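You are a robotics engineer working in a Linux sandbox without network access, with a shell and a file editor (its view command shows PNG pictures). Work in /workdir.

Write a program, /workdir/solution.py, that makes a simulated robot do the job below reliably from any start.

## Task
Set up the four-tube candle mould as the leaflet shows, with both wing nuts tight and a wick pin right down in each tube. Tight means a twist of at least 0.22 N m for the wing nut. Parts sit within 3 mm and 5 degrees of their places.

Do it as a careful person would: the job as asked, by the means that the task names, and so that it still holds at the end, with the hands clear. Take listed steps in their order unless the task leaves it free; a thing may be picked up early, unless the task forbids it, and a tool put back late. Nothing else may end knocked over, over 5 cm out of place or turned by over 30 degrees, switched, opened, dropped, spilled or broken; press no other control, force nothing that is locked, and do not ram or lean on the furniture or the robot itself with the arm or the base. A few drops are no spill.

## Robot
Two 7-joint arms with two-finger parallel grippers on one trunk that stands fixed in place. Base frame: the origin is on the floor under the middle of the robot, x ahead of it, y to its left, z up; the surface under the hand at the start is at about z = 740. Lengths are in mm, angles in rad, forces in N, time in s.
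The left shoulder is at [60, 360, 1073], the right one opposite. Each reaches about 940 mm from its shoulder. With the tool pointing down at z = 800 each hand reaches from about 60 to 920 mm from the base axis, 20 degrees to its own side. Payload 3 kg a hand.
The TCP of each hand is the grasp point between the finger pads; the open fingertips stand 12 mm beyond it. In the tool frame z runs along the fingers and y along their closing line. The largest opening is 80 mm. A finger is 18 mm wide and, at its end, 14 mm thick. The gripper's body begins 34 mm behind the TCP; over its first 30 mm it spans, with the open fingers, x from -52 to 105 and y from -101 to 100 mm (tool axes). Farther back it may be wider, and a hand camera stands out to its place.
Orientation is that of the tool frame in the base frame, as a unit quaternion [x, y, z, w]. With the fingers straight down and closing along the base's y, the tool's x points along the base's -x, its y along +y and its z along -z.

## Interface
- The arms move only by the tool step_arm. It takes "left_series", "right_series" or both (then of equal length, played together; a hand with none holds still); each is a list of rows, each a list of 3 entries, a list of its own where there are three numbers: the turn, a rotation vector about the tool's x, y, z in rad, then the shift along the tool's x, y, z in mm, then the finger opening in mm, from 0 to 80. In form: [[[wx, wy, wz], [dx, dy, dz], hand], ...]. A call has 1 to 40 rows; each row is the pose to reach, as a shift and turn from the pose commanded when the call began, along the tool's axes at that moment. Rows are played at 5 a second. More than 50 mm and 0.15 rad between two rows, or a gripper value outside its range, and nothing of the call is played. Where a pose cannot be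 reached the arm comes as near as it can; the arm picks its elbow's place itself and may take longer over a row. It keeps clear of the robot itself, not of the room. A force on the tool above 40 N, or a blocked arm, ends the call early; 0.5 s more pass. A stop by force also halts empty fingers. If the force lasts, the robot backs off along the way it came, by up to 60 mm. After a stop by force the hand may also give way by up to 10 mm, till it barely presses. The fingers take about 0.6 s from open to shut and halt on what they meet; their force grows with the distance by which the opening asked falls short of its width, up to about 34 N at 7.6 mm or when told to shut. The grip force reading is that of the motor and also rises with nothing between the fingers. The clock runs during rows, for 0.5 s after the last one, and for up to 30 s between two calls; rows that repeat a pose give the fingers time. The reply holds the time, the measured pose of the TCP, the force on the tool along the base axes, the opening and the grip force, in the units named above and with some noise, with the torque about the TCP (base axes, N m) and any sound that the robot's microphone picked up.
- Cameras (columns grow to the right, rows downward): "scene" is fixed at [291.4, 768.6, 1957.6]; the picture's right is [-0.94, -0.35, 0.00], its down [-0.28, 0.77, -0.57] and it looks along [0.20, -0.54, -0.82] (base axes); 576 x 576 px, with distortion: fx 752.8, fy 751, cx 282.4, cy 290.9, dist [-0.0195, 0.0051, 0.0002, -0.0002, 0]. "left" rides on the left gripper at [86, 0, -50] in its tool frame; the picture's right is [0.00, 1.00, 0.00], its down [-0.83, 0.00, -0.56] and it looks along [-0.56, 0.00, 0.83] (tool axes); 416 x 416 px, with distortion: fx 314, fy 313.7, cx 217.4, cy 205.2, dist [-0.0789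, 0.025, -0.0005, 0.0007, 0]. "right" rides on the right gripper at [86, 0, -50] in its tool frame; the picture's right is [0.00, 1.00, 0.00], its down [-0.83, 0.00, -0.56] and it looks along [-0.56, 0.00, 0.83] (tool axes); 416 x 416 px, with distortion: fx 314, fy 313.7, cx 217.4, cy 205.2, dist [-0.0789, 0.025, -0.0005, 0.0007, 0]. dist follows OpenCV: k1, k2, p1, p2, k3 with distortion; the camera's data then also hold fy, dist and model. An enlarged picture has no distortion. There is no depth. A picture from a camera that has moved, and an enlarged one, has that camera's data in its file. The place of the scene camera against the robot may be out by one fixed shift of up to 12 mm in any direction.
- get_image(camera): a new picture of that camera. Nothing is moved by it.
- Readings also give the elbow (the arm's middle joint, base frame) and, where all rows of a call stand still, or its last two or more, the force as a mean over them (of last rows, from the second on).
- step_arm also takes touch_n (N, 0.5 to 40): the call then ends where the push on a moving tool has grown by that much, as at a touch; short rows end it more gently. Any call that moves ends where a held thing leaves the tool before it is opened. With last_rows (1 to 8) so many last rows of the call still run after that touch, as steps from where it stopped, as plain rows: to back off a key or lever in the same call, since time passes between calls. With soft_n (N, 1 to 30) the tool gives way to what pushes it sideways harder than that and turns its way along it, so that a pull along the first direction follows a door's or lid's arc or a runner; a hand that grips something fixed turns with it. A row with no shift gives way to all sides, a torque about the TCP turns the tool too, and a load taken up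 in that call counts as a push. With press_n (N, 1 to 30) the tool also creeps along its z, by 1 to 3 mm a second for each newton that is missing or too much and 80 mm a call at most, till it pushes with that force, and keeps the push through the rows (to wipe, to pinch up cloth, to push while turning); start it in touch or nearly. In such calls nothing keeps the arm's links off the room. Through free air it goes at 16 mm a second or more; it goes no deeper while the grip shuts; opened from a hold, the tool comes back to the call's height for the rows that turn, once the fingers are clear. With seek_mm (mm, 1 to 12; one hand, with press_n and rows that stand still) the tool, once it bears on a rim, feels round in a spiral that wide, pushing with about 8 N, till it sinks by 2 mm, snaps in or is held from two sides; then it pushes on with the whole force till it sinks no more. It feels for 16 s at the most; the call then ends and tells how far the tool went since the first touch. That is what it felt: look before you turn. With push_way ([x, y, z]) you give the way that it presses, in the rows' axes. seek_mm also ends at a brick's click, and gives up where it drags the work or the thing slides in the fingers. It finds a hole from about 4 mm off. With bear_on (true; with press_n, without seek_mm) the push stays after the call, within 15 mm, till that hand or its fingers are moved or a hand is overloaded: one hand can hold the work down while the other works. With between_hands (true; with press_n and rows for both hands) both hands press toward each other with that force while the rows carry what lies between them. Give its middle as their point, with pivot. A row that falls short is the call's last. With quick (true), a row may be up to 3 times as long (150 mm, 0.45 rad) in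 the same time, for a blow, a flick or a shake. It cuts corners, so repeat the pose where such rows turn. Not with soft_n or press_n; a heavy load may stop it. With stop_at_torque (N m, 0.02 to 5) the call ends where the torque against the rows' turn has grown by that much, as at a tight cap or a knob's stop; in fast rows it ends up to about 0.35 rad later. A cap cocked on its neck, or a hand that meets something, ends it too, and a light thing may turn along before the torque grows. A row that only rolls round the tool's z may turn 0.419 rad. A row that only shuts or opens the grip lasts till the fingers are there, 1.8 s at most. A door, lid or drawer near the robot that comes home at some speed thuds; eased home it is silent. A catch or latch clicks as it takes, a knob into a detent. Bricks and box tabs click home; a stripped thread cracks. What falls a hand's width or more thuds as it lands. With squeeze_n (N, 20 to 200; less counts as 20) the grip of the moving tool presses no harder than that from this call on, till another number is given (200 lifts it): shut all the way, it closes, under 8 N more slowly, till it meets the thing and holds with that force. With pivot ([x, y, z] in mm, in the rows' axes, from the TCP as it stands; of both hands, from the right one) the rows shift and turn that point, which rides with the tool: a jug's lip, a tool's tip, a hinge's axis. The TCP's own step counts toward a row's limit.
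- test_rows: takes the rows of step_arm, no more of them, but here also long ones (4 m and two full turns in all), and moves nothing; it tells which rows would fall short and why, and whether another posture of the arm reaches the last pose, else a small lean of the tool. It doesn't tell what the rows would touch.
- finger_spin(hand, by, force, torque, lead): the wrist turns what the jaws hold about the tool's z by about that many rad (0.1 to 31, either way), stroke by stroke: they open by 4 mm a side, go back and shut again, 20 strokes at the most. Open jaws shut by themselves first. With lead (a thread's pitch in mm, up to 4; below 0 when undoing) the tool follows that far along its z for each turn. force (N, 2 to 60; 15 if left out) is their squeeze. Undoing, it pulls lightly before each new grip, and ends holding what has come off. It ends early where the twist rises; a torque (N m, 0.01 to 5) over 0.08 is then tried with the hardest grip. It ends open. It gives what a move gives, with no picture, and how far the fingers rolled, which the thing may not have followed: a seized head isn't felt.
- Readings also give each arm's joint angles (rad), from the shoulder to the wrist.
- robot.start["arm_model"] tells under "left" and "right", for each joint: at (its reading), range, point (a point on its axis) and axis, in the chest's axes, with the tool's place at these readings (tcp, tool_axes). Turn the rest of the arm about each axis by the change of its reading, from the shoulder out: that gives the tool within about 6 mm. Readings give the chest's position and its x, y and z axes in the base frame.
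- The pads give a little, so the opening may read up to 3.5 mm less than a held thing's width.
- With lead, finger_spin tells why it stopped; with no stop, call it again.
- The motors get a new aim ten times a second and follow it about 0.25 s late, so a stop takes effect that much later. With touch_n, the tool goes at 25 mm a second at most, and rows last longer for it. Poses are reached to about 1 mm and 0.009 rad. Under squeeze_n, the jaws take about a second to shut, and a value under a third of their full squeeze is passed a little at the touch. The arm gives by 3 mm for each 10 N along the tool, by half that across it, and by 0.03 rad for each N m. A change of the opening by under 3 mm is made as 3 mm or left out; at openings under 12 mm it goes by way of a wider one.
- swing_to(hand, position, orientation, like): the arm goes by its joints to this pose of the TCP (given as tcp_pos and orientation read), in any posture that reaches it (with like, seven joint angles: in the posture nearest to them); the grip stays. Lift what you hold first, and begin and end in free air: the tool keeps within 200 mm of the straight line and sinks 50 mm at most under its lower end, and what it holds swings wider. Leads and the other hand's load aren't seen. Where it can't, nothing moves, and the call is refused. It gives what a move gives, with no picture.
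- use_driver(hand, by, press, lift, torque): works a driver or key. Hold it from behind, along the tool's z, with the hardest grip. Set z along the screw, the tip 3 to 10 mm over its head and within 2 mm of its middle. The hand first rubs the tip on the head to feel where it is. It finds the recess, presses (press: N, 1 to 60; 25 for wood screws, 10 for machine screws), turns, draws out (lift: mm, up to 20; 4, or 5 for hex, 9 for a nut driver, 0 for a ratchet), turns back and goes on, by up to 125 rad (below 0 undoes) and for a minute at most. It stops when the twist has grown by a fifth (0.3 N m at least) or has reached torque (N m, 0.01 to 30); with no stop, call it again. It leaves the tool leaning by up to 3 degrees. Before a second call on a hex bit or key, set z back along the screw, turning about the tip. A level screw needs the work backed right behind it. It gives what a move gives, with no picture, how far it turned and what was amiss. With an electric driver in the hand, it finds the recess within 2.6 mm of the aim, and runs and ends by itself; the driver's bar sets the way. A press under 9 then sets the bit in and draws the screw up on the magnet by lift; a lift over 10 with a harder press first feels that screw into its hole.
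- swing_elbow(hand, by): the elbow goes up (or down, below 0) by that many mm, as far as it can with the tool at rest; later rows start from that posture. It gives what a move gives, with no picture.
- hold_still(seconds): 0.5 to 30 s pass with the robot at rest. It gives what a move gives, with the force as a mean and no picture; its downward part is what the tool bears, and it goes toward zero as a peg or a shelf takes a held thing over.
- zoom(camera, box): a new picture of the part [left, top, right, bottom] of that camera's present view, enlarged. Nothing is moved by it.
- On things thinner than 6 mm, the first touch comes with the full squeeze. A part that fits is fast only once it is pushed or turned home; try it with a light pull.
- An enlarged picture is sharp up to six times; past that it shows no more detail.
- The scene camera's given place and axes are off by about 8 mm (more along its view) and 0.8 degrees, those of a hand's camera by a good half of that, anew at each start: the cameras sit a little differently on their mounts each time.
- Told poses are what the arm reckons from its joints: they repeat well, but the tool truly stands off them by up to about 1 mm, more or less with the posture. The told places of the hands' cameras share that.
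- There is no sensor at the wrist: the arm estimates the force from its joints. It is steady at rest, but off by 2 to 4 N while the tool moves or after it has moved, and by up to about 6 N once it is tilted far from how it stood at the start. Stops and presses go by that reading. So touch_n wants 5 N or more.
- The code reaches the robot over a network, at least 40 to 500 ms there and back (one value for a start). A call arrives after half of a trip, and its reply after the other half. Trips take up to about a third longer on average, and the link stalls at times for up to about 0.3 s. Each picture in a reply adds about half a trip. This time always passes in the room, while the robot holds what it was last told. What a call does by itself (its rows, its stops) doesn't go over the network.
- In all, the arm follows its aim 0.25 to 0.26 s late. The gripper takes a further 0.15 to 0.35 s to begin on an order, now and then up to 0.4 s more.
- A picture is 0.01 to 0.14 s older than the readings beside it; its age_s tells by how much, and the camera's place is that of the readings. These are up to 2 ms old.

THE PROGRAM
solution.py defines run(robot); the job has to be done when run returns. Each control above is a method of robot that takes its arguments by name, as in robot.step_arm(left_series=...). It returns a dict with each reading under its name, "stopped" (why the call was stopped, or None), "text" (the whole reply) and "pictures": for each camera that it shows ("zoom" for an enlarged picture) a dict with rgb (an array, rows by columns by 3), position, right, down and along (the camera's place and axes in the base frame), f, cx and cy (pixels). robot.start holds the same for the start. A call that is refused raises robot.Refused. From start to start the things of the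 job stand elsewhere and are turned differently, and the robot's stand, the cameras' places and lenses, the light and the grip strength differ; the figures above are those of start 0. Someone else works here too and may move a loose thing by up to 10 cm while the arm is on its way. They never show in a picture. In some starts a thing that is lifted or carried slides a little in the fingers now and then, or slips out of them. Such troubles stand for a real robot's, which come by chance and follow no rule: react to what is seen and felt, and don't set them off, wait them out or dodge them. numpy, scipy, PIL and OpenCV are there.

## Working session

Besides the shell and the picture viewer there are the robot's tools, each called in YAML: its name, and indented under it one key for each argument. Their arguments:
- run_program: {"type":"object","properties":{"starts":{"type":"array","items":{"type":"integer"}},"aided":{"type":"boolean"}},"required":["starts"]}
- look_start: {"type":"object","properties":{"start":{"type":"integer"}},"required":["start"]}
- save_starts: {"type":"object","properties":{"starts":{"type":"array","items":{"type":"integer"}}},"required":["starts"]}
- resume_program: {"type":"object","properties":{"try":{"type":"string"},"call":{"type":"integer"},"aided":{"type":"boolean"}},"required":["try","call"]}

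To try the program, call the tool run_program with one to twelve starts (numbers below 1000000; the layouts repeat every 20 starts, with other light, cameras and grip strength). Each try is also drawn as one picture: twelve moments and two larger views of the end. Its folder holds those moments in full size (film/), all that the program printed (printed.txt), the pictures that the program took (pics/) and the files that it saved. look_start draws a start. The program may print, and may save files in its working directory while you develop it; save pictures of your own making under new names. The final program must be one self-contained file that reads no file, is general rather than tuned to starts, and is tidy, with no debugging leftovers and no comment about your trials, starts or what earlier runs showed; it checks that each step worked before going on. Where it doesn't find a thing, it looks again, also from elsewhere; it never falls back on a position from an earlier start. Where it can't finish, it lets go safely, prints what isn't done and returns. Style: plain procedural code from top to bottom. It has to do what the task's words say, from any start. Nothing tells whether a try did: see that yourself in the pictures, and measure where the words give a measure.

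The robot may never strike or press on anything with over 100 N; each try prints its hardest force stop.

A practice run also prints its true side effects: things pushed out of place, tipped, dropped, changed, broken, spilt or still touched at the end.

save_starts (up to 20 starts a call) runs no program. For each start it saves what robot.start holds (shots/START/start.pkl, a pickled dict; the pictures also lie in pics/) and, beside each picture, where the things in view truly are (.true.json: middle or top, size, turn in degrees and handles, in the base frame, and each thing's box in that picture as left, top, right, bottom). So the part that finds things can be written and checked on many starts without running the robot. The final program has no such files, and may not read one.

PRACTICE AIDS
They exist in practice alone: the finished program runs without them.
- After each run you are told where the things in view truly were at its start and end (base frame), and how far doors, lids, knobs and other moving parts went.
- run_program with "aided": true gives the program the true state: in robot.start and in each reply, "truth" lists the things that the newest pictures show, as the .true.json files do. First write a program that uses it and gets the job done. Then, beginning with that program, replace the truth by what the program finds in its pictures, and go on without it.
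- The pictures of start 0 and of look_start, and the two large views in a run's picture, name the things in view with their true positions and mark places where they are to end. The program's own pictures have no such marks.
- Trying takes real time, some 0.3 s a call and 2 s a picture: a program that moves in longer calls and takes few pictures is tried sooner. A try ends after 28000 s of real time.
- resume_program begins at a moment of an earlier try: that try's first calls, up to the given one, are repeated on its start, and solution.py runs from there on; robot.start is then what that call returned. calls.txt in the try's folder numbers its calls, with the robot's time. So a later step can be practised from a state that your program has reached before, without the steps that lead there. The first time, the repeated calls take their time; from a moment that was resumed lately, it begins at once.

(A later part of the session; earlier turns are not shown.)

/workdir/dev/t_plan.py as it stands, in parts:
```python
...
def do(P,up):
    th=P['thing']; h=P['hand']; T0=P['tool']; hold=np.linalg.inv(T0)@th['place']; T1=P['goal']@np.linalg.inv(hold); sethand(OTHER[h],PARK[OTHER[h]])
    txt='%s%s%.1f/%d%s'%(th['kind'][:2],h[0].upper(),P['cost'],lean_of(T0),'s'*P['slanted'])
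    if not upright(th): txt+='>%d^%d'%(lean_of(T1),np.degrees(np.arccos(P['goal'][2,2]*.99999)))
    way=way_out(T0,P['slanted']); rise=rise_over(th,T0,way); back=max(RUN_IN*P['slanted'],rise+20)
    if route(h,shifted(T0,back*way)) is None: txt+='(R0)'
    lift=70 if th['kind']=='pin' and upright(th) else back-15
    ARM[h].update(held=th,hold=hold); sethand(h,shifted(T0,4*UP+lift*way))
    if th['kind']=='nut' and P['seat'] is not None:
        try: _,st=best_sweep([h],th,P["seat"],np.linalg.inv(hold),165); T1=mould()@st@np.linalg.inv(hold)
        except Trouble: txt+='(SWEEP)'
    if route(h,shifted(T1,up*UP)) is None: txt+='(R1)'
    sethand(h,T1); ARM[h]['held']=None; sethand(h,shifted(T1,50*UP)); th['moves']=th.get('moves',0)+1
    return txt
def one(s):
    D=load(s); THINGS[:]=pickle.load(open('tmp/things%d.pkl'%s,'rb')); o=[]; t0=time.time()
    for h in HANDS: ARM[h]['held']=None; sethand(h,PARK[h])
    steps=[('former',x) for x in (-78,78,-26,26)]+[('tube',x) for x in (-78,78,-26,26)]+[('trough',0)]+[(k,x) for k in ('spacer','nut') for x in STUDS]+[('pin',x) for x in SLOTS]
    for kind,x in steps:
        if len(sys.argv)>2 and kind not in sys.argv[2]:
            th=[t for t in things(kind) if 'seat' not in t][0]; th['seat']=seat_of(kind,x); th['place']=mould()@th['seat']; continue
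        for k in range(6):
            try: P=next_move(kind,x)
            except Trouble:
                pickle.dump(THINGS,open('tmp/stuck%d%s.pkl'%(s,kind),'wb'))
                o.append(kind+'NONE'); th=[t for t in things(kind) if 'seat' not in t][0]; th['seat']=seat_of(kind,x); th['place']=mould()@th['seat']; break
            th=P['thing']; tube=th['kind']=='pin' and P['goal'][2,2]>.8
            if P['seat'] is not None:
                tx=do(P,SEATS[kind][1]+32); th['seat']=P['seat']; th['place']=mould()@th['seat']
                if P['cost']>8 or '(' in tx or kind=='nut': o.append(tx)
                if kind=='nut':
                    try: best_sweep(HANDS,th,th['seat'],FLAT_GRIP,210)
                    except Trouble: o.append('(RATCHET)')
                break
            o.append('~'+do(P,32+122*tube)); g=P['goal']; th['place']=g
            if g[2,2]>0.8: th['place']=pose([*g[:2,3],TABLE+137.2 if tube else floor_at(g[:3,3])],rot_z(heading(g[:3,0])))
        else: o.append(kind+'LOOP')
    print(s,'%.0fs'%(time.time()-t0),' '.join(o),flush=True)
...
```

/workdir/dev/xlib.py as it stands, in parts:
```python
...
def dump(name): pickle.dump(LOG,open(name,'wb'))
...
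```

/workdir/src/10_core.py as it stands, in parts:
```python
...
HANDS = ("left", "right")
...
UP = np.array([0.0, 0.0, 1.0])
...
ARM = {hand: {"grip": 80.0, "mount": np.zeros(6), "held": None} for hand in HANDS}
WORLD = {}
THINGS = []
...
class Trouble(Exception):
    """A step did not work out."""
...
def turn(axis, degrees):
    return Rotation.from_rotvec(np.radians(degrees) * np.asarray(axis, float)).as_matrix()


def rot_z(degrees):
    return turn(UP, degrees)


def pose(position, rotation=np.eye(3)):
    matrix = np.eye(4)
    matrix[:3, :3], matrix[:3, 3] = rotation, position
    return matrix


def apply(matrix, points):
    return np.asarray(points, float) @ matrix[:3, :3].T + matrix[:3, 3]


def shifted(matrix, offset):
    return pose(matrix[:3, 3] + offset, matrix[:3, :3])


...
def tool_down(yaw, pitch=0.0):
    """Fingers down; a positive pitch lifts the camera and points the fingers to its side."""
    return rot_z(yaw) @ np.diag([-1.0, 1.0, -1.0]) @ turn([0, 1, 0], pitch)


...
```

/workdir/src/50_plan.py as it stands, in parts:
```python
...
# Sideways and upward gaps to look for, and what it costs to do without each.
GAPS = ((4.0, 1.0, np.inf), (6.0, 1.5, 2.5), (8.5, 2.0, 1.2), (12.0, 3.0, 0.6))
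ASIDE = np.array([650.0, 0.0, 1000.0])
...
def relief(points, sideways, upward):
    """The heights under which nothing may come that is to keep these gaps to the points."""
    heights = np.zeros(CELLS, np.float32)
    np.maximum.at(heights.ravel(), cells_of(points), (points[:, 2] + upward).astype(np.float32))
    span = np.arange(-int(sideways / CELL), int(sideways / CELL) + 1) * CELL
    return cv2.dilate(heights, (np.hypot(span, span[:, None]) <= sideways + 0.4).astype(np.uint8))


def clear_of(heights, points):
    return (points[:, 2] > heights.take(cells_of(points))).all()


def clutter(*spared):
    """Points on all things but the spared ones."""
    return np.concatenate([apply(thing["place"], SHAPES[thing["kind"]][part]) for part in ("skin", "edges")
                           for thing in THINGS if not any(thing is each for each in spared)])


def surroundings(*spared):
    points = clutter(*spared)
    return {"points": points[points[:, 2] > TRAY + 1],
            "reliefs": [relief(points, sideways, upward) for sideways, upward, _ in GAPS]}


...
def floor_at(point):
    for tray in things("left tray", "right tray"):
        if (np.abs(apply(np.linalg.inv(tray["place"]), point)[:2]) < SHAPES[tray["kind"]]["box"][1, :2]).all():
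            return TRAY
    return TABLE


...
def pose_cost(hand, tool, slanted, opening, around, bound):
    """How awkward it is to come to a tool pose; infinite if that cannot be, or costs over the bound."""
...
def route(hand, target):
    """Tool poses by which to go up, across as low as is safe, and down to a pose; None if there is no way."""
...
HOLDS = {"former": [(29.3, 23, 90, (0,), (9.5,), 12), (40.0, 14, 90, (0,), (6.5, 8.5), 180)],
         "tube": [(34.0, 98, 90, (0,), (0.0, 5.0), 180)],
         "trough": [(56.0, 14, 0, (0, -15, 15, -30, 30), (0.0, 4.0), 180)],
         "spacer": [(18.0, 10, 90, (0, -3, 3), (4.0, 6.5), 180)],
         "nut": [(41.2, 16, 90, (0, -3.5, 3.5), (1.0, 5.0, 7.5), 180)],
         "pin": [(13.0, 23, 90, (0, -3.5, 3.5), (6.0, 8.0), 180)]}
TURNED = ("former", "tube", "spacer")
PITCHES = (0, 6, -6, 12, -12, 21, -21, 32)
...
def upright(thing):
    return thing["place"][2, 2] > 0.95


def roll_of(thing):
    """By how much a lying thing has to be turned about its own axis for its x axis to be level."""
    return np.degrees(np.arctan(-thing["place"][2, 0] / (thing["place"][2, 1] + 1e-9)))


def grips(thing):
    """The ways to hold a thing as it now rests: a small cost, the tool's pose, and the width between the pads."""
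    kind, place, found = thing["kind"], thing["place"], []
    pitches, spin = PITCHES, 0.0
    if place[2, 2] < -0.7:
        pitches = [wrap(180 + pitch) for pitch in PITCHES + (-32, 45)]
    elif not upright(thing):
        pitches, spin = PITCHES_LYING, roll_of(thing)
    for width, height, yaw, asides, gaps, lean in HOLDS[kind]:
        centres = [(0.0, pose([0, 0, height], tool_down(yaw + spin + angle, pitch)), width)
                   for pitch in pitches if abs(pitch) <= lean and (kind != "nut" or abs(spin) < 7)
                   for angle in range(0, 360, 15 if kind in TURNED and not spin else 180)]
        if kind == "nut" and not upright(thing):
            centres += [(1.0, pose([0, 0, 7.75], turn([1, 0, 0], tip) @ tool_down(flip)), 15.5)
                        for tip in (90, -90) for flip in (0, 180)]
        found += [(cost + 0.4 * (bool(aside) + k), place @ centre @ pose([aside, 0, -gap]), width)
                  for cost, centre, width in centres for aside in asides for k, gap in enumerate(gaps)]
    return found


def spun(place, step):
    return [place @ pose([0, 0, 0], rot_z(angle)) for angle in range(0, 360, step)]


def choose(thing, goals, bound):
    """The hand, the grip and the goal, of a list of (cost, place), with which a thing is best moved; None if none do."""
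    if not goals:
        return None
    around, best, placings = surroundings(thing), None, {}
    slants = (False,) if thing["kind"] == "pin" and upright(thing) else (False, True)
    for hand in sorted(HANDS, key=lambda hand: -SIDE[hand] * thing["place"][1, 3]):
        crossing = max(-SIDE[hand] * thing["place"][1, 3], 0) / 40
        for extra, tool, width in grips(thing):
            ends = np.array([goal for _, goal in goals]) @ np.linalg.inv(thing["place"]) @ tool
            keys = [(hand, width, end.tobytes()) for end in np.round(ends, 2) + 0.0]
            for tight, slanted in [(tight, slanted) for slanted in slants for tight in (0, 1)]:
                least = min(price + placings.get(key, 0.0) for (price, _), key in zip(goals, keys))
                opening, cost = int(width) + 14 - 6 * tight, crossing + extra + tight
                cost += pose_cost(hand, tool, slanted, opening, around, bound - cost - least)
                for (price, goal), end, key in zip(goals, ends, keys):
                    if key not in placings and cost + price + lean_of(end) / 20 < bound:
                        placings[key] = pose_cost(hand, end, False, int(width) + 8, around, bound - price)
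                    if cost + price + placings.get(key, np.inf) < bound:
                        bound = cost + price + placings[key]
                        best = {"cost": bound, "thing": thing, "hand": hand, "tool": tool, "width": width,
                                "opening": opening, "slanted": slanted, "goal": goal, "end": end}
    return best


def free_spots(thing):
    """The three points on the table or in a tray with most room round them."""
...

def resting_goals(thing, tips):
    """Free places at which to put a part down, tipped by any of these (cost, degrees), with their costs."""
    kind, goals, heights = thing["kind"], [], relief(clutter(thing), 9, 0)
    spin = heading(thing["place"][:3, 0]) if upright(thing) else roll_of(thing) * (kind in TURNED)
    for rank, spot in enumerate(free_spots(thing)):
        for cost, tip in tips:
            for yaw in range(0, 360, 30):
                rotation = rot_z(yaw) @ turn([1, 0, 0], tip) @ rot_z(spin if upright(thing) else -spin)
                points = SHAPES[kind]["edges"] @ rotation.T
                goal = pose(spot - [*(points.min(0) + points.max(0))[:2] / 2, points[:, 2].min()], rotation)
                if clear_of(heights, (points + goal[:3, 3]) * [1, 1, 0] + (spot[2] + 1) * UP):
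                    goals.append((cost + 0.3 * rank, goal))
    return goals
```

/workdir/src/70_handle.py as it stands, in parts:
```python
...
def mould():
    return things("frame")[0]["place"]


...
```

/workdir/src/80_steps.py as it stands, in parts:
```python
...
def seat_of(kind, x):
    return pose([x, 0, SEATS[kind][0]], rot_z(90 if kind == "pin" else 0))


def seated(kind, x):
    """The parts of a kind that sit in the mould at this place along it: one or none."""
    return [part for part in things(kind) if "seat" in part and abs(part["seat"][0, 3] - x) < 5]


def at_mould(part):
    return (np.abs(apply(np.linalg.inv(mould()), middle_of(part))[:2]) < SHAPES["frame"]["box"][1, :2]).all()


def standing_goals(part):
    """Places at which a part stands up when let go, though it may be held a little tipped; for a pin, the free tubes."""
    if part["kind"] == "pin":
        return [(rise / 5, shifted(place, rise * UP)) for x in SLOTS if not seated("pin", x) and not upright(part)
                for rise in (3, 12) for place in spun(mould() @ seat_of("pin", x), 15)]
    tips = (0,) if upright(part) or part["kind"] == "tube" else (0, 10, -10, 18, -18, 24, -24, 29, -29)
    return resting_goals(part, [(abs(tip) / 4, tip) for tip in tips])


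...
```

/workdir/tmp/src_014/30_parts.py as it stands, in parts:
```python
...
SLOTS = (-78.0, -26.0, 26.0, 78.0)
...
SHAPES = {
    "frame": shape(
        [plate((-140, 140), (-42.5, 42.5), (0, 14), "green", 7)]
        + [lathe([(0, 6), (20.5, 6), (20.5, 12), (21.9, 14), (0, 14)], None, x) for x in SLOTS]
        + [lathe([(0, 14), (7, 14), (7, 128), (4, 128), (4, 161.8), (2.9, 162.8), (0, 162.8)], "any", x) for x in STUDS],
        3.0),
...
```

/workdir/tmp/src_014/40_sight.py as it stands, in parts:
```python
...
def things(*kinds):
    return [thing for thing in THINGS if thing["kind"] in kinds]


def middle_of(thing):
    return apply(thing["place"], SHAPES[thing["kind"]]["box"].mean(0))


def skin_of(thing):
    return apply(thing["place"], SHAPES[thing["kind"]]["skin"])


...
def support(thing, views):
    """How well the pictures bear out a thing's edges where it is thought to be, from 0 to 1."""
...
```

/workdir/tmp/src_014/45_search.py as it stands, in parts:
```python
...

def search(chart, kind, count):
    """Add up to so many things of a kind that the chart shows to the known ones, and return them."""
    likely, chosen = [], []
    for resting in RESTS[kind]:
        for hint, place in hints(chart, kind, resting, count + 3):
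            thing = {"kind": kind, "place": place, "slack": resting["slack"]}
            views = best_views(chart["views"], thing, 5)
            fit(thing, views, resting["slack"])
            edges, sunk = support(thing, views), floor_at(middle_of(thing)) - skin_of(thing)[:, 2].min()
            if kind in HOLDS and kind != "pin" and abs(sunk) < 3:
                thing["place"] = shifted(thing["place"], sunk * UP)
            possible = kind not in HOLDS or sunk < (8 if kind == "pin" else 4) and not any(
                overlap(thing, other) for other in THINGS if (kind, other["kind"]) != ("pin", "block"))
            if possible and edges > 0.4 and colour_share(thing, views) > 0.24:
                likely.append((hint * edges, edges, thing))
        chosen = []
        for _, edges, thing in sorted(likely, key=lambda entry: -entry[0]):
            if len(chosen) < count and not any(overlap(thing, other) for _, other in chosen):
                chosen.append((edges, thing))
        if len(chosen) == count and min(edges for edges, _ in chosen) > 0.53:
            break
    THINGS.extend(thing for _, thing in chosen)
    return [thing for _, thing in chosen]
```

View /workdir/tmp/a.png

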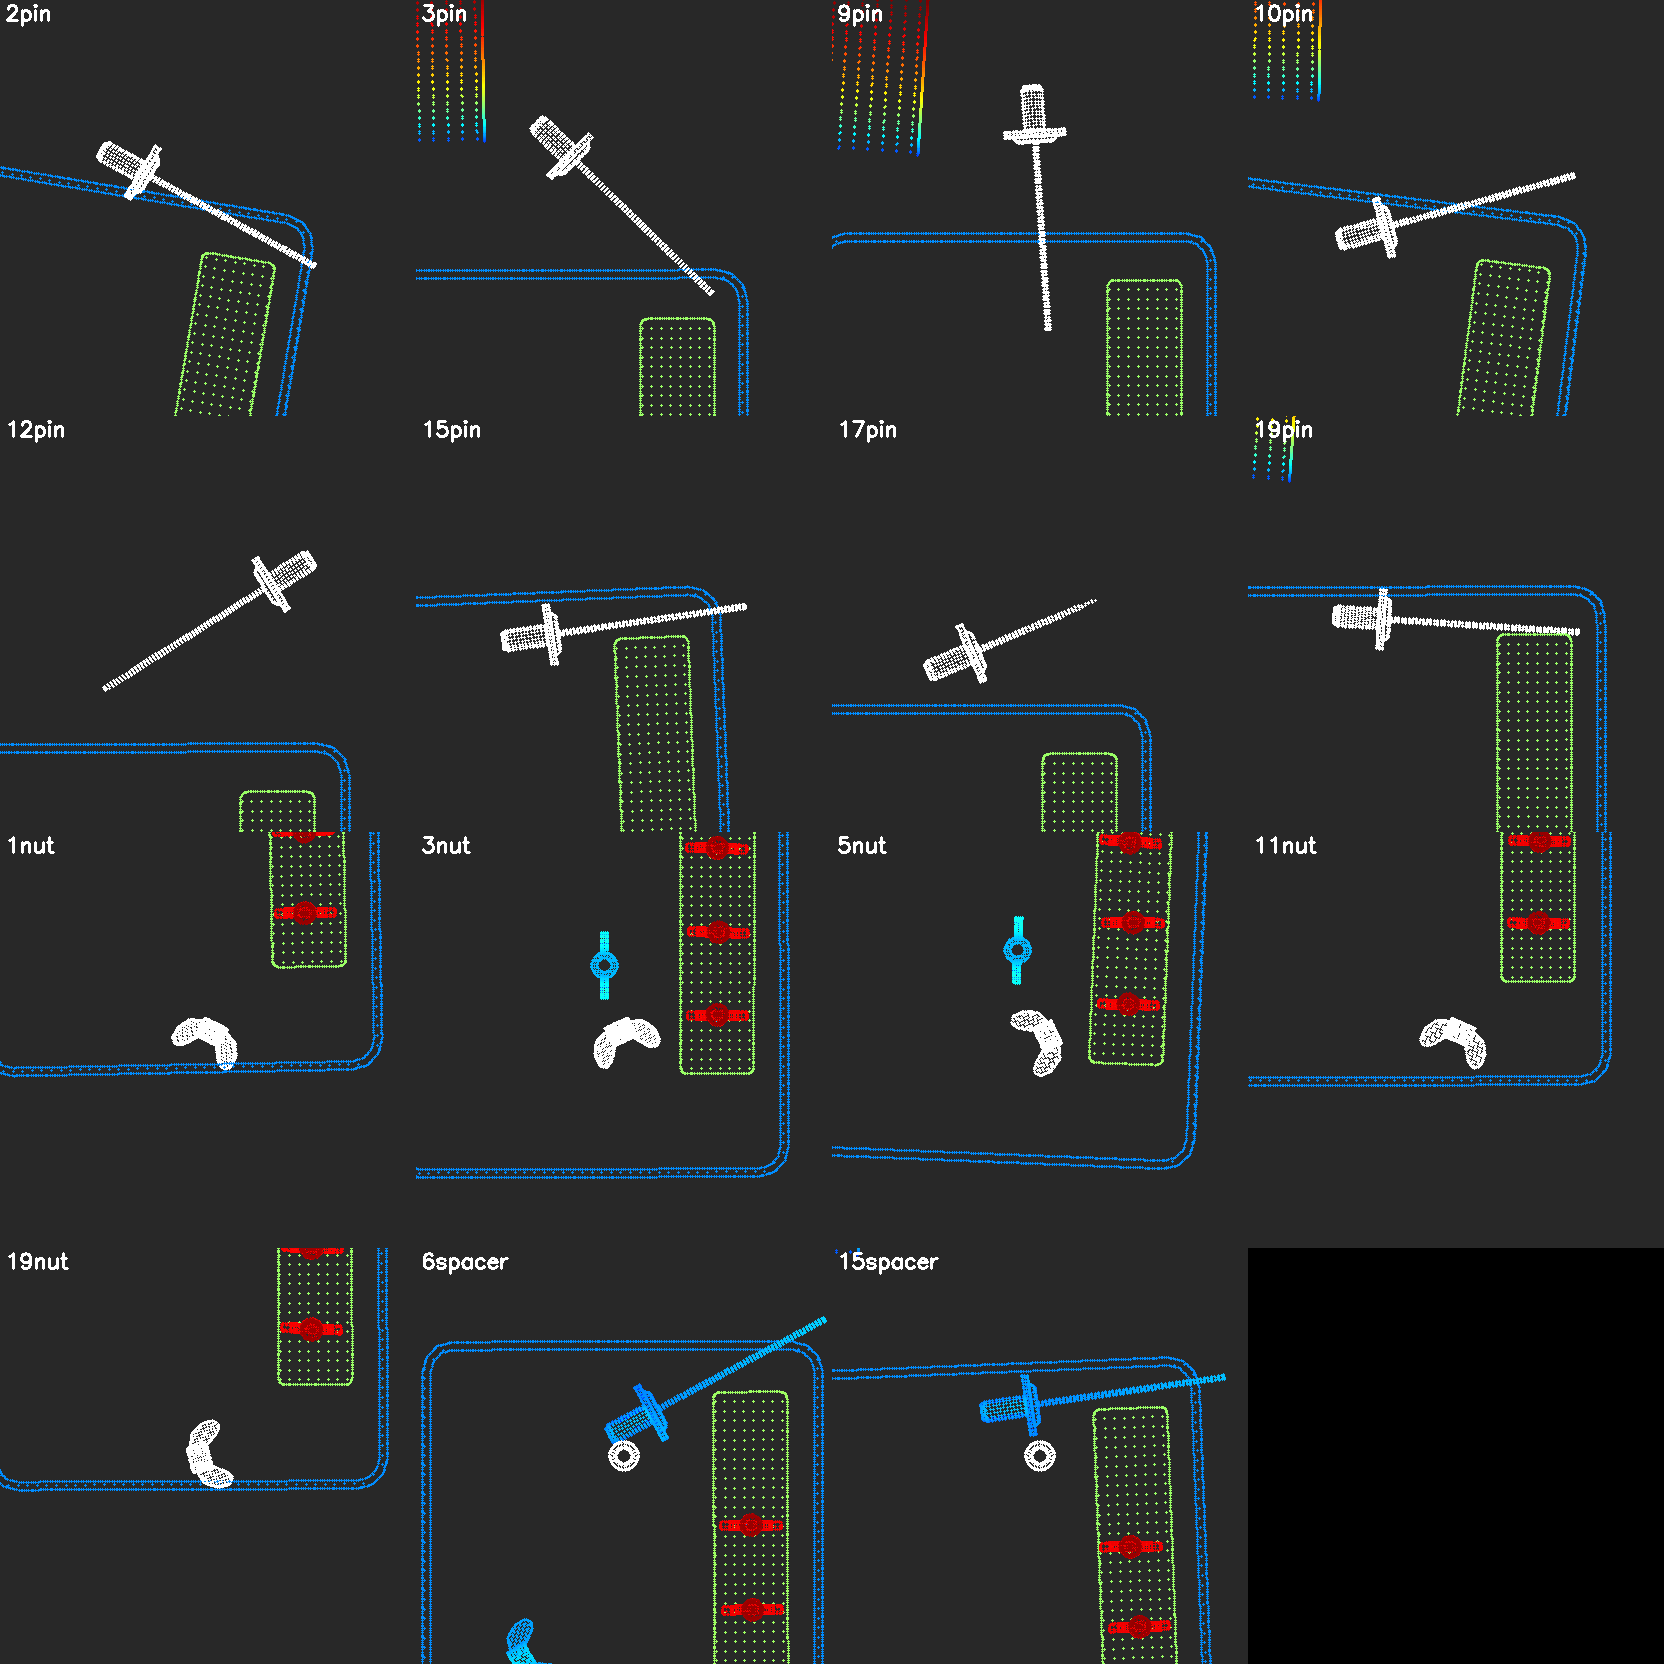

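```bash
cd /workdir; export OMP_NUM_THREADS=1 OPENBLAS_NUM_THREADS=1; sed -n '/CHECKPOINT pin -78/,/CHECKPOINT pin -26/p' runs/016_start0/log.txt | cut -c1-160; python3 - <<'E'
p='src/50_plan.py'; s=open(p).read()
s=s.replace("GAPS = ((4.0, 1.0, np.inf), (6.0, 1.5, 2.5),","GAPS = ((2.5, 0.5, np.inf), (4.5, 1.0, 6.0), (6.0, 1.5, 2.5),")
s=s.replace('''"spacer": [(18.0, 10, 90, (0, -3, 3), (4.0, 6.5), 180)]''','''"spacer": [(18.0, 10, 90, (0, -3, 3, -5.5, 5.5), (4.0, 6.5), 180)]''')
s=s.replace('''(41.2, 16, 90, (0, -3.5, 3.5), (1.0, 5.0, 7.5), 180)''','''(41.2, 16, 90, (0, -3.5, 3.5, -5.5, 5.5), (1.0, 5.0, 7.5), 180)''')
s=s.replace('''(13.0, 23, 90, (0, -3.5, 3.5), (6.0, 8.0), 180)''','''(13.0, 23, 90, (0, -3.5, 3.5, -5.5, 5.5), (6.5, 8.0), 180)''')
s=s.replace("(cost + 0.4 * (bool(aside) + k), place","(cost + 0.4 * k + 0.15 * min(abs(aside), 6), place")
s=s.replace('''def spun(place''','''def pinches(thing):
    """Other ways to hold a low thing, good enough to shift it: wherever two of its sides face each other."""
    points = apply(thing["place"], np.concatenate([SHAPES[thing["kind"]][part] for part in ("skin", "edges")]))
    middle, found = skin_of(thing).mean(0), []
    levels = np.arange(floor_at(middle) + 1.5, points[:, 2].max() - 2.5, 2.0)
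    for yaw, pitch in [(yaw, pitch) for yaw in range(0, 180, 15) for pitch in (0, 12, -12, 24, -24) if len(levels) < 20]:
        rotation = tool_down(yaw, pitch)
        x, y, z = ((points - middle) @ rotation).T
        for aside, level in [(aside, level) for aside in np.arange(x.min() - 4, x.max() + 4, 3.0) for level in levels]:
            reach = (level - middle[2] + 9 * abs(rotation[2, 0]) - aside * rotation[2, 0]) / rotation[2, 2]
            between, swept = ((np.abs(x - aside) < 9 + margin) & (z < reach + margin) for margin in (-2.0, 1.5))
            if between.sum() < 8 or np.ptp(y[swept]) > np.ptp(y[between]) + 1.2:
                continue
            low, high = y[between].min(), y[between].max()
            pads = [np.c_[x, z][between & touching] for touching in (y < low + 0.5, y > high - 0.5)]
            skew = np.linalg.norm(pads[0][:, None] - pads[1], axis=-1).min() / (high - low + 4)
            if skew < 0.3 and 2.5 < high - low < 60:
                tool = pose(middle + rotation @ [aside, (low + high) / 2, reach - 12], rotation)
                cost = 2 + 8 * skew + np.hypot(aside, (low + high) / 2) / 25 + 6 / (reach - pads[0][:, 1].min())
                found += [(cost, tool @ pose([0, 0, 0], rot_z(flip)), round(high - low)) for flip in (0, 180)]
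    return sorted(found, key=lambda entry: entry[0])


def spun(place''')
s=s.replace('def choose(thing, goals, bound):','def choose(thing, holds, goals, bound):').replace("for extra, tool, width in grips(thing):\n            ends","for extra, tool, width in holds:\n            ends")
s=s.replace('''            for tight, slanted in [(tight, slanted) for slanted in slants for tight in (0, 1)]:
                least = min(price + placings.get(key, 0.0) for (price, _), key in zip(goals, keys))
                opening, cost = int(width) + 14 - 6 * tight, crossing + extra + tight
''','''            for slanted, (spare, tight) in [(slanted, entry) for slanted in slants for entry in OPENINGS]:
                least = min(price + placings.get(key, 0.0) for (price, _), key in zip(goals, keys))
                opening, cost = max(round(width) + spare, 12), crossing + extra + tight
''').replace("pose_cost(hand, end, False, int(width) + 8, around","pose_cost(hand, end, False, round(width) + 8, around")
s=s.replace('''TURNED = (''','''# How much wider than a part the fingers may come down, and what each costs.
OPENINGS = ((14, 0.0), (8, 1.0), (5, 3.0))
TURNED = (''')
a=s.index('def resting_goals')
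s=s[:a]+'''def resting_goals(thing, attitudes):
    """Free places at which to put a part down in any of these (cost, rotation), at any yaw, with their costs."""
    goals, heights = [], relief(clutter(thing), 9, 0)
    for rank, spot in enumerate(free_spots(thing)):
        for cost, rotation in [(cost, rot_z(yaw) @ rotation) for cost, rotation in attitudes for yaw in range(0, 360, 30)]:
            points = SHAPES[thing["kind"]]["edges"] @ rotation.T
            goal = pose(spot - [*(points.min(0) + points.max(0))[:2] / 2, points[:, 2].min()], rotation)
            if clear_of(heights, (points + goal[:3, 3]) * [1, 1, 0] + (spot[2] + 1) * UP):
                goals.append((cost + 0.3 * rank, goal))
    return goals
'''
open(p,'w').write(s)

p='src/80_steps.py'; s=open(p).read()
a=s.index('def standing_goals')
s=s[:a]+'''def tipped(part, degrees):
    """The attitude of a fallen part when its axis is turned to so many degrees from upright."""
    return turn([1, 0, 0], degrees) @ rot_z(0 if part["kind"] == "nut" else -roll_of(part))


def standing_goals(part):
    """Places at which a fallen part stands up when let go, though held a little tipped; for a pin, the free tubes."""
    if part["kind"] == "pin":
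        return [(rise / 5, shifted(place, rise * UP)) for x in SLOTS if not seated("pin", x)
                for rise in (3, 12) for place in spun(mould() @ seat_of("pin", x), 15)]
    tips = (0,) if part["kind"] == "tube" else (0, 10, -10, 18, -18, 24, -24, 29, -29)
    return resting_goals(part, [(abs(tip) / 4, tipped(part, tip)) for tip in tips])


def roomy_goals(part):
    """Free places to shift a part to; for a fallen one, priced by how well it can be taken there to be stood up."""
    if upright(part):
        return [] if part["kind"] == "pin" else resting_goals(part, [(0.0, part["place"][:3, :3])])
    around, goals = surroundings(part), []
    as_it_is = (2 + 15 * abs(part["place"][2, 2]), part["place"][:3, :3])
    for price, place in resting_goals(part, [(0.0, tipped(part, 90)), (0.0, tipped(part, -90)), as_it_is]):
        ease = 12.0
        for _, tool, width in grips(dict(part, place=place)):
            if tool[:3, 2] @ place[:3, 2] < -0.35:
                ease = min([ease] + [pose_cost(hand, tool, True, round(width) + 14, around, ease) for hand in HANDS])
        goals.append((price + ease, place))
    return goals


def next_move(kind, x):
    """The plan for the next move toward filling a seat: into it if that can be, else to a handier place."""
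    def seat_goals(_):
        return [(0.0, place) for place in spun(mould() @ seat_of(kind, x), 180 if kind in ("trough", "pin") else 15)]

    loose = [part for part in things(*HOLDS) if "seat" not in part]
    wanted = [part for part in loose if part["kind"] == kind]
    wanted = [part for part in wanted if at_mould(part)] or wanted
    standing, fallen = ([part for part in wanted if upright(part) == state] for state in (True, False))
    gaps = [(min(np.linalg.norm(skin_of(part) - middle_of(other), axis=1).min() for other in wanted), part)
            for part in loose if wanted and part["kind"] not in (kind, "trough")]
    beside = [part for gap, part in sorted(gaps, key=lambda entry: entry[0]) if gap < 110]
    choices = [(standing * (kind != "pin"), seat_goals, 12), (fallen, standing_goals, 22), (fallen, roomy_goals, 35),
               (standing, seat_goals, 12), (standing, roomy_goals, 18), (standing, seat_goals, 45),
               (fallen, standing_goals, 45), (wanted, roomy_goals, 60)] + [([part], roomy_goals, 60) for part in beside]
    for parts, goals_for, bound in choices:
        plan = None
        for part in parts:
            if goals_for is not roomy_goals or part.get("moves", 0) < 4:
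                holds = grips(part) + (pinches(part) if goals_for is roomy_goals else [])
                plan = choose(part, holds, goals_for(part), plan["cost"] if plan else bound) or plan
        if plan:
            return dict(plan, seat=np.linalg.inv(mould()) @ plan["goal"] if goals_for is seat_goals else None)
    raise Trouble("no %s can be brought to its seat" % kind)
'''
open(p,'w').write(s)

p='src/45_search.py'; s=open(p).read()
s=s.replace('''            edges, sunk = support(thing, views), floor_at(middle_of(thing)) - skin_of(thing)[:, 2].min()
            if kind in HOLDS and kind != "pin" and abs(sunk) < 3:
                thing["place"] = shifted(thing["place"], sunk * UP)
            possible = kind not in HOLDS or sunk < (8 if kind == "pin" else 4) and not any(
''','''            edges, sunk = support(thing, views), depth_of(thing)
            if kind in HOLDS and abs(sunk) < 4:
                thing["place"] = shifted(thing["place"], sunk * UP)
            possible = kind not in HOLDS or sunk < 5 and not any(
''').replace('''def search(chart''','''def depth_of(thing):
    """How far a thing, leaving aside a pin's thin rod, would reach into the table or tray under it."""
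    points = skin_of(thing)[SHAPES[thing["kind"]]["colours"] != "any"]
    return floor_at(points.mean(0)) - points[:, 2].min()


def search(chart''')
open(p,'w').write(s)
p='dev/t_plan.py'; s=open(p).read()
s=s.replace("    for h in HANDS: ARM[h]['held']=None;","    for t in things('pin'):\n        if abs(depth_of(t))<4: t['place']=shifted(t['place'],depth_of(t)*UP)\n    for h in HANDS: ARM[h]['held']=None;")
s=s.replace("    if not upright(th): txt+=","    if isinstance(P['width'],int): txt+='P%d'%P['width']\n    if not upright(th): txt+=")
s=s.replace("    if route(h,shifted(T1,up*UP)) is None: txt+='(R1)'","    if route(h,shifted(T1,up*UP)) is None: txt+='(R1)'; pickle.dump(dict(ARM=ARM,WORLD=WORLD,THINGS=THINGS,hand=h,target=shifted(T1,up*UP)),open('tmp/noroute%d.pkl'%S[0],'wb'))").replace("def one(s):\n","S=[0]\ndef one(s):\n    S[0]=s\n").replace("for k in range(6):","for k in range(8):")
open(p,'w').write(s)
E
time python3 dev/t_plan.py "[1,3,9,15,2,5,6,10,11,12,17,19]" spacer,nut,pin
```

```text
[459 876] CHECKPOINT pin -78
[459 876] TAKE pin right cost 6.5 lean 7 yaw 127  open 27 [ 822.11 -288.83  756.93] to rest [599.92  35.99 880.91] tip 0
[462 885]   fit#63 pin  [ 2.36 -0.15 -2.12] [ 2.46 -2.13  0.69] sup 0.82 at [ 810.24 -270.17  747.16]
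[463 888] step_arm r {'touch_n': 8.0} pos [ 824.  -289.6  756.7] F [-1.8 -0.1  1.2] M [ 0.14 -0.23 -0.07] open 26.9 | 
[465 891]   width 11.5
[468 902]   fit#64 pin held [-0.85  0.54  0.08] [-0.17 -0.46  0.15] sup 0.78 at [ 600.59   35.59 1032.91]
[469 911] step_arm r {'touch_n': 7.0} pos [604.   28.9 906.5] F [-0.1 -1.7 -1.4] M [ 0.47 -0.07 -0.21] open 11.5 | 
[470 912] step_arm r {'touch_n': 7.0} pos [603.9  28.9 906.6] F [-0.2 -1.7 -1.5] M [ 0.47 -0.07 -0.22] open 11.5 | 
[470 912]   let go pin [600.62  36.92 881.6 ] F [-0.2 -1.7 -1.5]
[472 915] TAKE pin left cost 0.7 lean 0 yaw -67  open 27 [599.92  35.99 908.2 ] to seat
[476 927]   fit#65 pin  [ 0.06 -0.28 -0.4 ] [-0.22 -0.2   3.5 ] sup 0.74 at [599.88  35.79 876.79]
[477 930] step_arm l {'touch_n': 8.0} pos [599.7  35.7 907.7] F [-2.  -0.8  1.1] M [ 0.12 -0.34 -0.03] open 27.0 | 
[479 934]   width 11.8
[481 938]   fit#66 pin held [-0.18  0.11 -0.81] [0.17 0.22 0.38] sup 0.67 at [ 504.56   -5.04 1033.11]
[481 938]   fit#67 frame  [ 0.09 -0.13  0.46] [0.   0.   0.01] sup 0.85 at [576.09  25.67 741.17]
[483 940]   fit#68 pin held [-0.22 -0.27  0.2 ] [-0.07  0.03  0.2 ] sup 0.66 at [ 504.42   -5.13 1008.11]
[483 940]   fit#69 frame  [0.23 0.09 0.18] [0.   0.   0.01] sup 0.84 at [576.32  25.77 741.35]
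[484 949] step_arm l {'touch_n': 7.0} pos [504.   -4.9 907.5] F [-0.2 -0.5  2. ] M [ 0.04 -0.08 -0.01] open 11.8 | stopped in row 36 (left hand): touch
[484 949]   let go pin [504.46  -4.94 876.71] F [-0.2 -0.5  2. ]
[487 952]   fit#70 pin  [-0.5  -0.23 -1.52] [-0.05 -0.12  0.19] sup 0.79 at [504.02  -5.04 877.03]
[487 952] CHECKPOINT pin -26
1 59s nuR3.7/12s ~nuR11.0/12sP13>24^89 ~nuR11.7/37>27^24 nuR2.8/20(SWEEP) ~piR11.3/16>89^0 piR2.2/7(R1)
3 69s spR9.7/20s ~nuR11.0/0P18>12^89 nuR3.1/6 ~nuR11.6/37>27^24 nuR0.4/0 ~piR7.0/0P3>2^89 ~piR7.6/10>80^0
9 101s ~spR7.9/20s nuR0.8/0 nuR3.0/6 ~piR7.4/0P4>4^89 ~piR8.7/23>65^0
15 120s ~spR4.8/0P18 ~nuR10.7/44>27^18 nuR0.2/0 ~nuL19.2/41>27^18(R0)(R1) nuR0.8/0 ~piR12.4/0P3>2^89 ~piR11.7/16s>73^0(R1)
2 62s nuR1.9/6 nuR3.9/11s ~piR10.7/0P37>8^89 ~piR6.6/38>52^0
5 72s ~nuR11.2/23P37>25^89 nuR3.8/12 ~nuR11.2/37>27^24 nuR0.5/0
6 73s nuR2.3/12 ~nuR5.9/5>0^89 ~nuR10.9/23>47^18 nuR0.1/0 ~piR8.0/45>47^0
10 46s nuR3.3/6 nuR3.8/12 ~piR9.9/12P37>13^89 ~piR6.7/10>80^0
11 77s spR9.0/6 nuR3.4/6s ~nuR6.4/0P39>1^89 ~nuR11.8/37>27^24 nuR1.1/6(SWEEP) ~piR7.4/3>89^0
17 40s nuR1.2/0 nuR3.1/6 ~piR9.6/12P38>11^89 ~piR8.0/37>52^0
12 157s ~spR2.6/12 nuR4.5/6 ~nuR10.5/17>51^18 nuR4.2/31(SWEEP) ~piR14.7/23P39>23^87 ~piR6.2/14>73^0 piR2.1/5(R1) piR5.0/21(R1)
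19 163s ~spR8.4/12sP18 nuR3.5/6s ~nuR6.8/0P12>2^89 ~nuR11.0/44>26^18 nuR0.1/0 ~piR8.7/0P4>1^89 ~piR8.7/10>80^0
real	9m34.801s
user	17m8.010s
sys	0m1.932s
```

```bash
cd /workdir; ls; wc -l src/*.py; cat dev/build.sh; cat src/10_core.py src/15_hand.py
```

```text
__pycache__
dev
layouts.txt
pics
runs
shots
solution.py
src
start0
tmp
  239 src/10_core.py
   10 src/15_hand.py
   76 src/20_calibrate.py
  145 src/30_parts.py
  172 src/40_sight.py
  153 src/45_search.py
  310 src/50_plan.py
   82 src/60_look.py
  187 src/70_handle.py
  116 src/75_nuts.py
   70 src/80_steps.py
   90 src/90_run.py
 1650 total
#!/bin/bash
cd /workdir; cat src/*.py > solution.py; for f in "$@"; do cat dev/$f.py >> solution.py; done; python3 -m py_compile solution.py && python3 -m pyflakes solution.py 2>/dev/null | head; wc -l solution.py
import cv2
import numpy as np
from scipy.optimize import least_squares
from scipy.spatial.transform import Rotation

HANDS = ("left", "right")
OTHER = {"left": "right", "right": "left"}
SIDE = {"left": 1.0, "right": -1.0}
UP = np.array([0.0, 0.0, 1.0])
TABLE = 740.0
TRAY = TABLE + 4.0

ARM = {hand: {"grip": 80.0, "mount": np.zeros(6), "held": None} for hand in HANDS}
WORLD = {}
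THINGS = []
FAILED_POSES = []
HAND_SKINS = {}


class Trouble(Exception):
    """A step did not work out."""


# ---------------------------------------------------------------- geometry

def turn(axis, degrees):
    return Rotation.from_rotvec(np.radians(degrees) * np.asarray(axis, float)).as_matrix()


def rot_z(degrees):
    return turn(UP, degrees)


def pose(position, rotation=np.eye(3)):
    matrix = np.eye(4)
    matrix[:3, :3], matrix[:3, 3] = rotation, position
    return matrix


def apply(matrix, points):
    return np.asarray(points, float) @ matrix[:3, :3].T + matrix[:3, 3]


def shifted(matrix, offset):
    return pose(matrix[:3, 3] + offset, matrix[:3, :3])


def unit(vectors):
    return vectors / (np.linalg.norm(vectors, axis=-1, keepdims=True) + 1e-12)


def heading(vector):
    return np.degrees(np.arctan2(vector[1], vector[0]))


def wrap(degrees, period=360.0):
    return (degrees + period / 2) % period - period / 2


def alike(first, second, millimetres, degrees):
    """Whether two poses differ by less than a distance and an angle."""
    cosine = (np.trace(first[:3, :3].T @ second[:3, :3]) - 1) / 2
    return np.linalg.norm(first[:3, 3] - second[:3, 3]) < millimetres and cosine > np.cos(np.radians(degrees))


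def tool_down(yaw, pitch=0.0):
    """Fingers down; a positive pitch lifts the camera and points the fingers to its side."""
    return rot_z(yaw) @ np.diag([-1.0, 1.0, -1.0]) @ turn([0, 1, 0], pitch)


def tool_yaw(hand, matrix):
    """The yaw of a tool pose, counted within the span that the wrist can roll through."""
    middle = heading(matrix[:3, 3] - [60, 360 * SIDE[hand], 0]) - 45 * SIDE[hand]
    return middle + wrap(heading(matrix[:3, 1]) - 90 - middle)


# ---------------------------------------------------------------- arms

def forward(hand, angles):
    """The tool's pose, and each joint's axis and a point on it, at these joint angles."""
    model = WORLD["arm_model"][hand]
    turns = Rotation.from_rotvec(unit(np.array(model["axis"])) * (angles - model["at"])[:, None]).as_matrix()
    chain, axes, points = pose(WORLD["chest"]), [], []
    for axis, point, rotation in zip(model["axis"], model["point"], turns):
        axes.append(chain[:3, :3] @ axis)
        points.append(apply(chain, point))
        chain = chain @ pose(point - rotation @ point, rotation)
    return chain @ pose(model["tcp"], np.array(model["tool_axes"]).T), np.array(axes), np.array(points)


def posture(hand, target, near=None):
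    """Elbow-up joint angles for a tool pose, clear of the joint limits; None if there are none."""
    low, high = (np.array(WORLD["arm_model"][hand]["range"]) + [0.04, -0.04]).T
    low[3] = 0.6
    azimuth = heading(target[:3, 3] - [60, 360 * SIDE[hand], 0])
    roll = SIDE[hand] * (tool_yaw(hand, target) - azimuth)
    angles = np.array([-SIDE[hand] * np.radians(azimuth), 0.3, 0, 2.0, 0, 0.8, np.radians(roll)]) if near is None else near
    ease, misses = np.array([1, 1, 0.4, 1, 1, 1, 1]), [np.inf] * 4
    while len(misses) < 5 or misses[-1] < 0.8 * misses[-5]:
        tool, axes, points = forward(hand, angles)
        error = np.r_[(target[:3, 3] - tool[:3, 3]) / 300,
                      Rotation.from_matrix(target[:3, :3] @ tool[:3, :3].T).as_rotvec()]
        misses.append(np.linalg.norm(error))
        if misses[-1] < 0.003:
            return angles
        free, motions = ease, np.c_[np.cross(axes, tool[:3, 3] - points) / 300, axes].T
        for _ in range(2):
            jacobian = motions * free
            step = free * (jacobian.T @ np.linalg.solve(jacobian @ jacobian.T + 0.002 * np.eye(6), error))
            free = free * ~((angles <= low) & (step < 0) | (angles >= high) & (step > 0))
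        angles = np.clip(angles + step * 0.5 / max(0.5, np.abs(step).max()), low, high)
    return None


def note(reply):
    """Keep the readings of a reply."""
    for hand in HANDS:
        rotation = Rotation.from_quat(reply[hand + "_orientation"]).as_matrix()
        ARM[hand].update(pose=pose(reply[hand + "_tcp_pos"], rotation),
                         opening=reply[hand + "_opening"],
                         force=np.array(reply[hand + "_wrist_force"]),
                         moment=np.array(reply[hand + "_moment"]),
                         angles=np.array(reply[hand + "_joint angles"]))
        if ARM[hand]["held"]:
            ARM[hand]["held"]["place"] = ARM[hand]["pose"] @ ARM[hand]["hold"]
    return reply


def path(hand, start, end, stride=35.0, count=None):
    """Tool poses along a straight line, rolling the way round that the wrist allows."""
    yaws = tool_yaw(hand, start), tool_yaw(hand, end)
    first, last = rot_z(-yaws[0]) @ start[:3, :3], rot_z(-yaws[1]) @ end[:3, :3]
    lean = Rotation.from_matrix(last @ first.T).as_rotvec()
    shift = end[:3, 3] - start[:3, 3]
    angle = np.radians(abs(yaws[1] - yaws[0])) + np.linalg.norm(lean)
    count = count or int(np.ceil(max(1e-6, np.linalg.norm(shift) / stride, angle / 0.13)))
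    return [pose(start[:3, 3] + share * shift,
                 rot_z(yaws[0] + share * (yaws[1] - yaws[0])) @ Rotation.from_rotvec(share * lean).as_matrix() @ first)
            for share in np.arange(1, count + 1) / count]


def play(robot, paths, **options):
    """Play a list of tool poses for one hand or both, and return why it stopped, if it did."""
    length = max(len(poses) for poses in paths.values())
    bases = {hand: ARM[hand]["pose"] for hand in paths}
    done = 0
    while done < length:
        series, count = {}, min(40, length - done)
        for hand, poses in paths.items():
            steps = [np.linalg.inv(bases[hand]) @ poses[min(k, len(poses) - 1)] for k in range(done, done + count)]
            turns = [Rotation.from_matrix(step[:3, :3]).as_rotvec() for step in steps]
            series[hand] = [[w.tolist(), step[:3, 3].tolist(), float(ARM[hand]["grip"])] for w, step in zip(turns, steps)]
            count = min([count] + [k + 1 for k, w in enumerate(turns) if np.linalg.norm(w) > 2.9])
        reply = note(robot.step_arm(**{hand + "_series": rows[:count] for hand, rows in series.items()}, **options))
        if reply["stopped"]:
            return reply["stopped"]
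        done += count
        bases = {hand: poses[min(done, len(poses)) - 1] for hand, poses in paths.items()}
    return None


def move(robot, hand, *targets, stride=35.0, rest=1, **options):
    """Go through the given tool poses in straight lines."""
    poses, start = [], ARM[hand]["pose"]
    for target in targets:
        poses += path(hand, start, target, stride)
        start = target
    return play(robot, {hand: poses + poses[-1:] * rest}, **options)


def is_at(hand, target, millimetres):
    return alike(ARM[hand]["pose"], target, millimetres, 3)


# ---------------------------------------------------------------- cameras

def view_of(hand, picture):
    """A picture together with the place of its camera, as told."""
    left, _, right = np.linalg.svd(np.array([picture["right"], picture["down"], picture["along"]]).T)
    return {"hand": hand, "rgb": np.asarray(picture["rgb"]), "told": pose(picture["position"], left @ right),
            "focal": np.array([picture["f"], picture.get("fy", picture["f"])]),
            "centre": np.array([picture["cx"], picture["cy"]]) - 0.5,
            "dist": np.array(picture.get("dist", np.zeros(5)), float),
            "tool": ARM[hand]["pose"], "opening": ARM[hand]["opening"]}


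def mounted(view, mount):
    """The view with its camera's true place: mount is a shift in mm and a turn in 1/300 rad."""
    return dict(view, camera=view["told"] @ pose(mount[:3], Rotation.from_rotvec(mount[3:] / 300).as_matrix()))


def project(view, points):
    local = (np.asarray(points, float) - view["camera"][:3, 3]) @ view["camera"][:3, :3]
    depth = np.maximum(local[..., 2], 1e-3)
    x, y = np.clip(local[..., 0] / depth, -1.5, 1.5), np.clip(local[..., 1] / depth, -1.5, 1.5)
    k1, k2, p1, p2, k3 = view["dist"]
    r2 = x * x + y * y
    scale = 1 + r2 * (k1 + r2 * (k2 + r2 * k3))
    bent = np.stack([x * scale + 2 * p1 * x * y + p2 * (r2 + 2 * x * x),
                     y * scale + p1 * (r2 + 2 * y * y) + 2 * p2 * x * y], -1)
    return view["centre"] + view["focal"] * bent


def rays(view, pixels):
    flat = (np.asarray(pixels, float).reshape(-1, 1, 2) - view["centre"]) / view["focal"]
    flat = cv2.undistortPoints(flat, np.eye(3), view["dist"]).reshape(-1, 2)
    return unit(np.c_[flat, np.ones(len(flat))] @ view["camera"][:3, :3].T)


def picture(robot, hand):
    return mounted(view_of(hand, robot.get_image(camera=hand)["pictures"][hand]), ARM[hand]["mount"])


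def close_up(robot, hand, points, margin=12.0):
    """An enlarged picture that takes in these points, as far as the camera sees them."""
    lens = ARM[hand]["lens"]
    now = mounted(dict(lens, told=ARM[hand]["pose"] @ np.linalg.inv(lens["tool"]) @ lens["told"]), ARM[hand]["mount"])
    size = lens["rgb"].shape[0]
    pixels = np.clip(project(now, points).reshape(-1, 2), 0, size)
    half = np.clip(np.ptp(pixels, axis=0).max() / 2 + margin, size / 12, size / 2)
    middle = np.clip((pixels.min(0) + pixels.max(0)) / 2, half, size - half)
    reply = robot.zoom(camera=hand, box=[int(round(v)) for v in np.r_[middle - half, middle + half]])
    return mounted(view_of(hand, reply["pictures"]["zoom"]), ARM[hand]["mount"])


def aim(point, distance, yaw, pitch):
    """The tool pose from which the hand's camera looks at a point."""
    rotation = tool_down(yaw, pitch)
    return pose(np.asarray(point, float) - rotation @ (np.array([86, 0, -50]) + distance * np.array([-0.5625, 0, 0.8268])),
                rotation)


def wake(robot):
    WORLD["arm_model"] = robot.start["arm_model"]
    WORLD["chest"] = np.array(robot.start["chest position"])
    note(robot.start)
    for hand in HANDS:
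        ARM[hand]["lens"] = view_of(hand, robot.start["pictures"][hand])



def hand_boxes(opening):
    """Boxes in the tool frame that hold the hand: four for the fingers, then the rest."""
    inner = opening / 2
    spans = [((-9, inner, -9), (9, inner + 14, 12)), ((-9, -inner - 14, -9), (9, -inner, 12)),
             ((-11, inner, -36), (11, inner + 27, -9)), ((-11, -inner - 27, -36), (11, -inner, -9)),
             ((-22, -103, -102), (22, 103, -34)), ((-53, -19, -80), (-20, 19, -38)),
             ((74, -17, -78), (110, 17, -38)), ((20, -12, -90), (80, 12, -55))]
    return np.array(spans, float)
```

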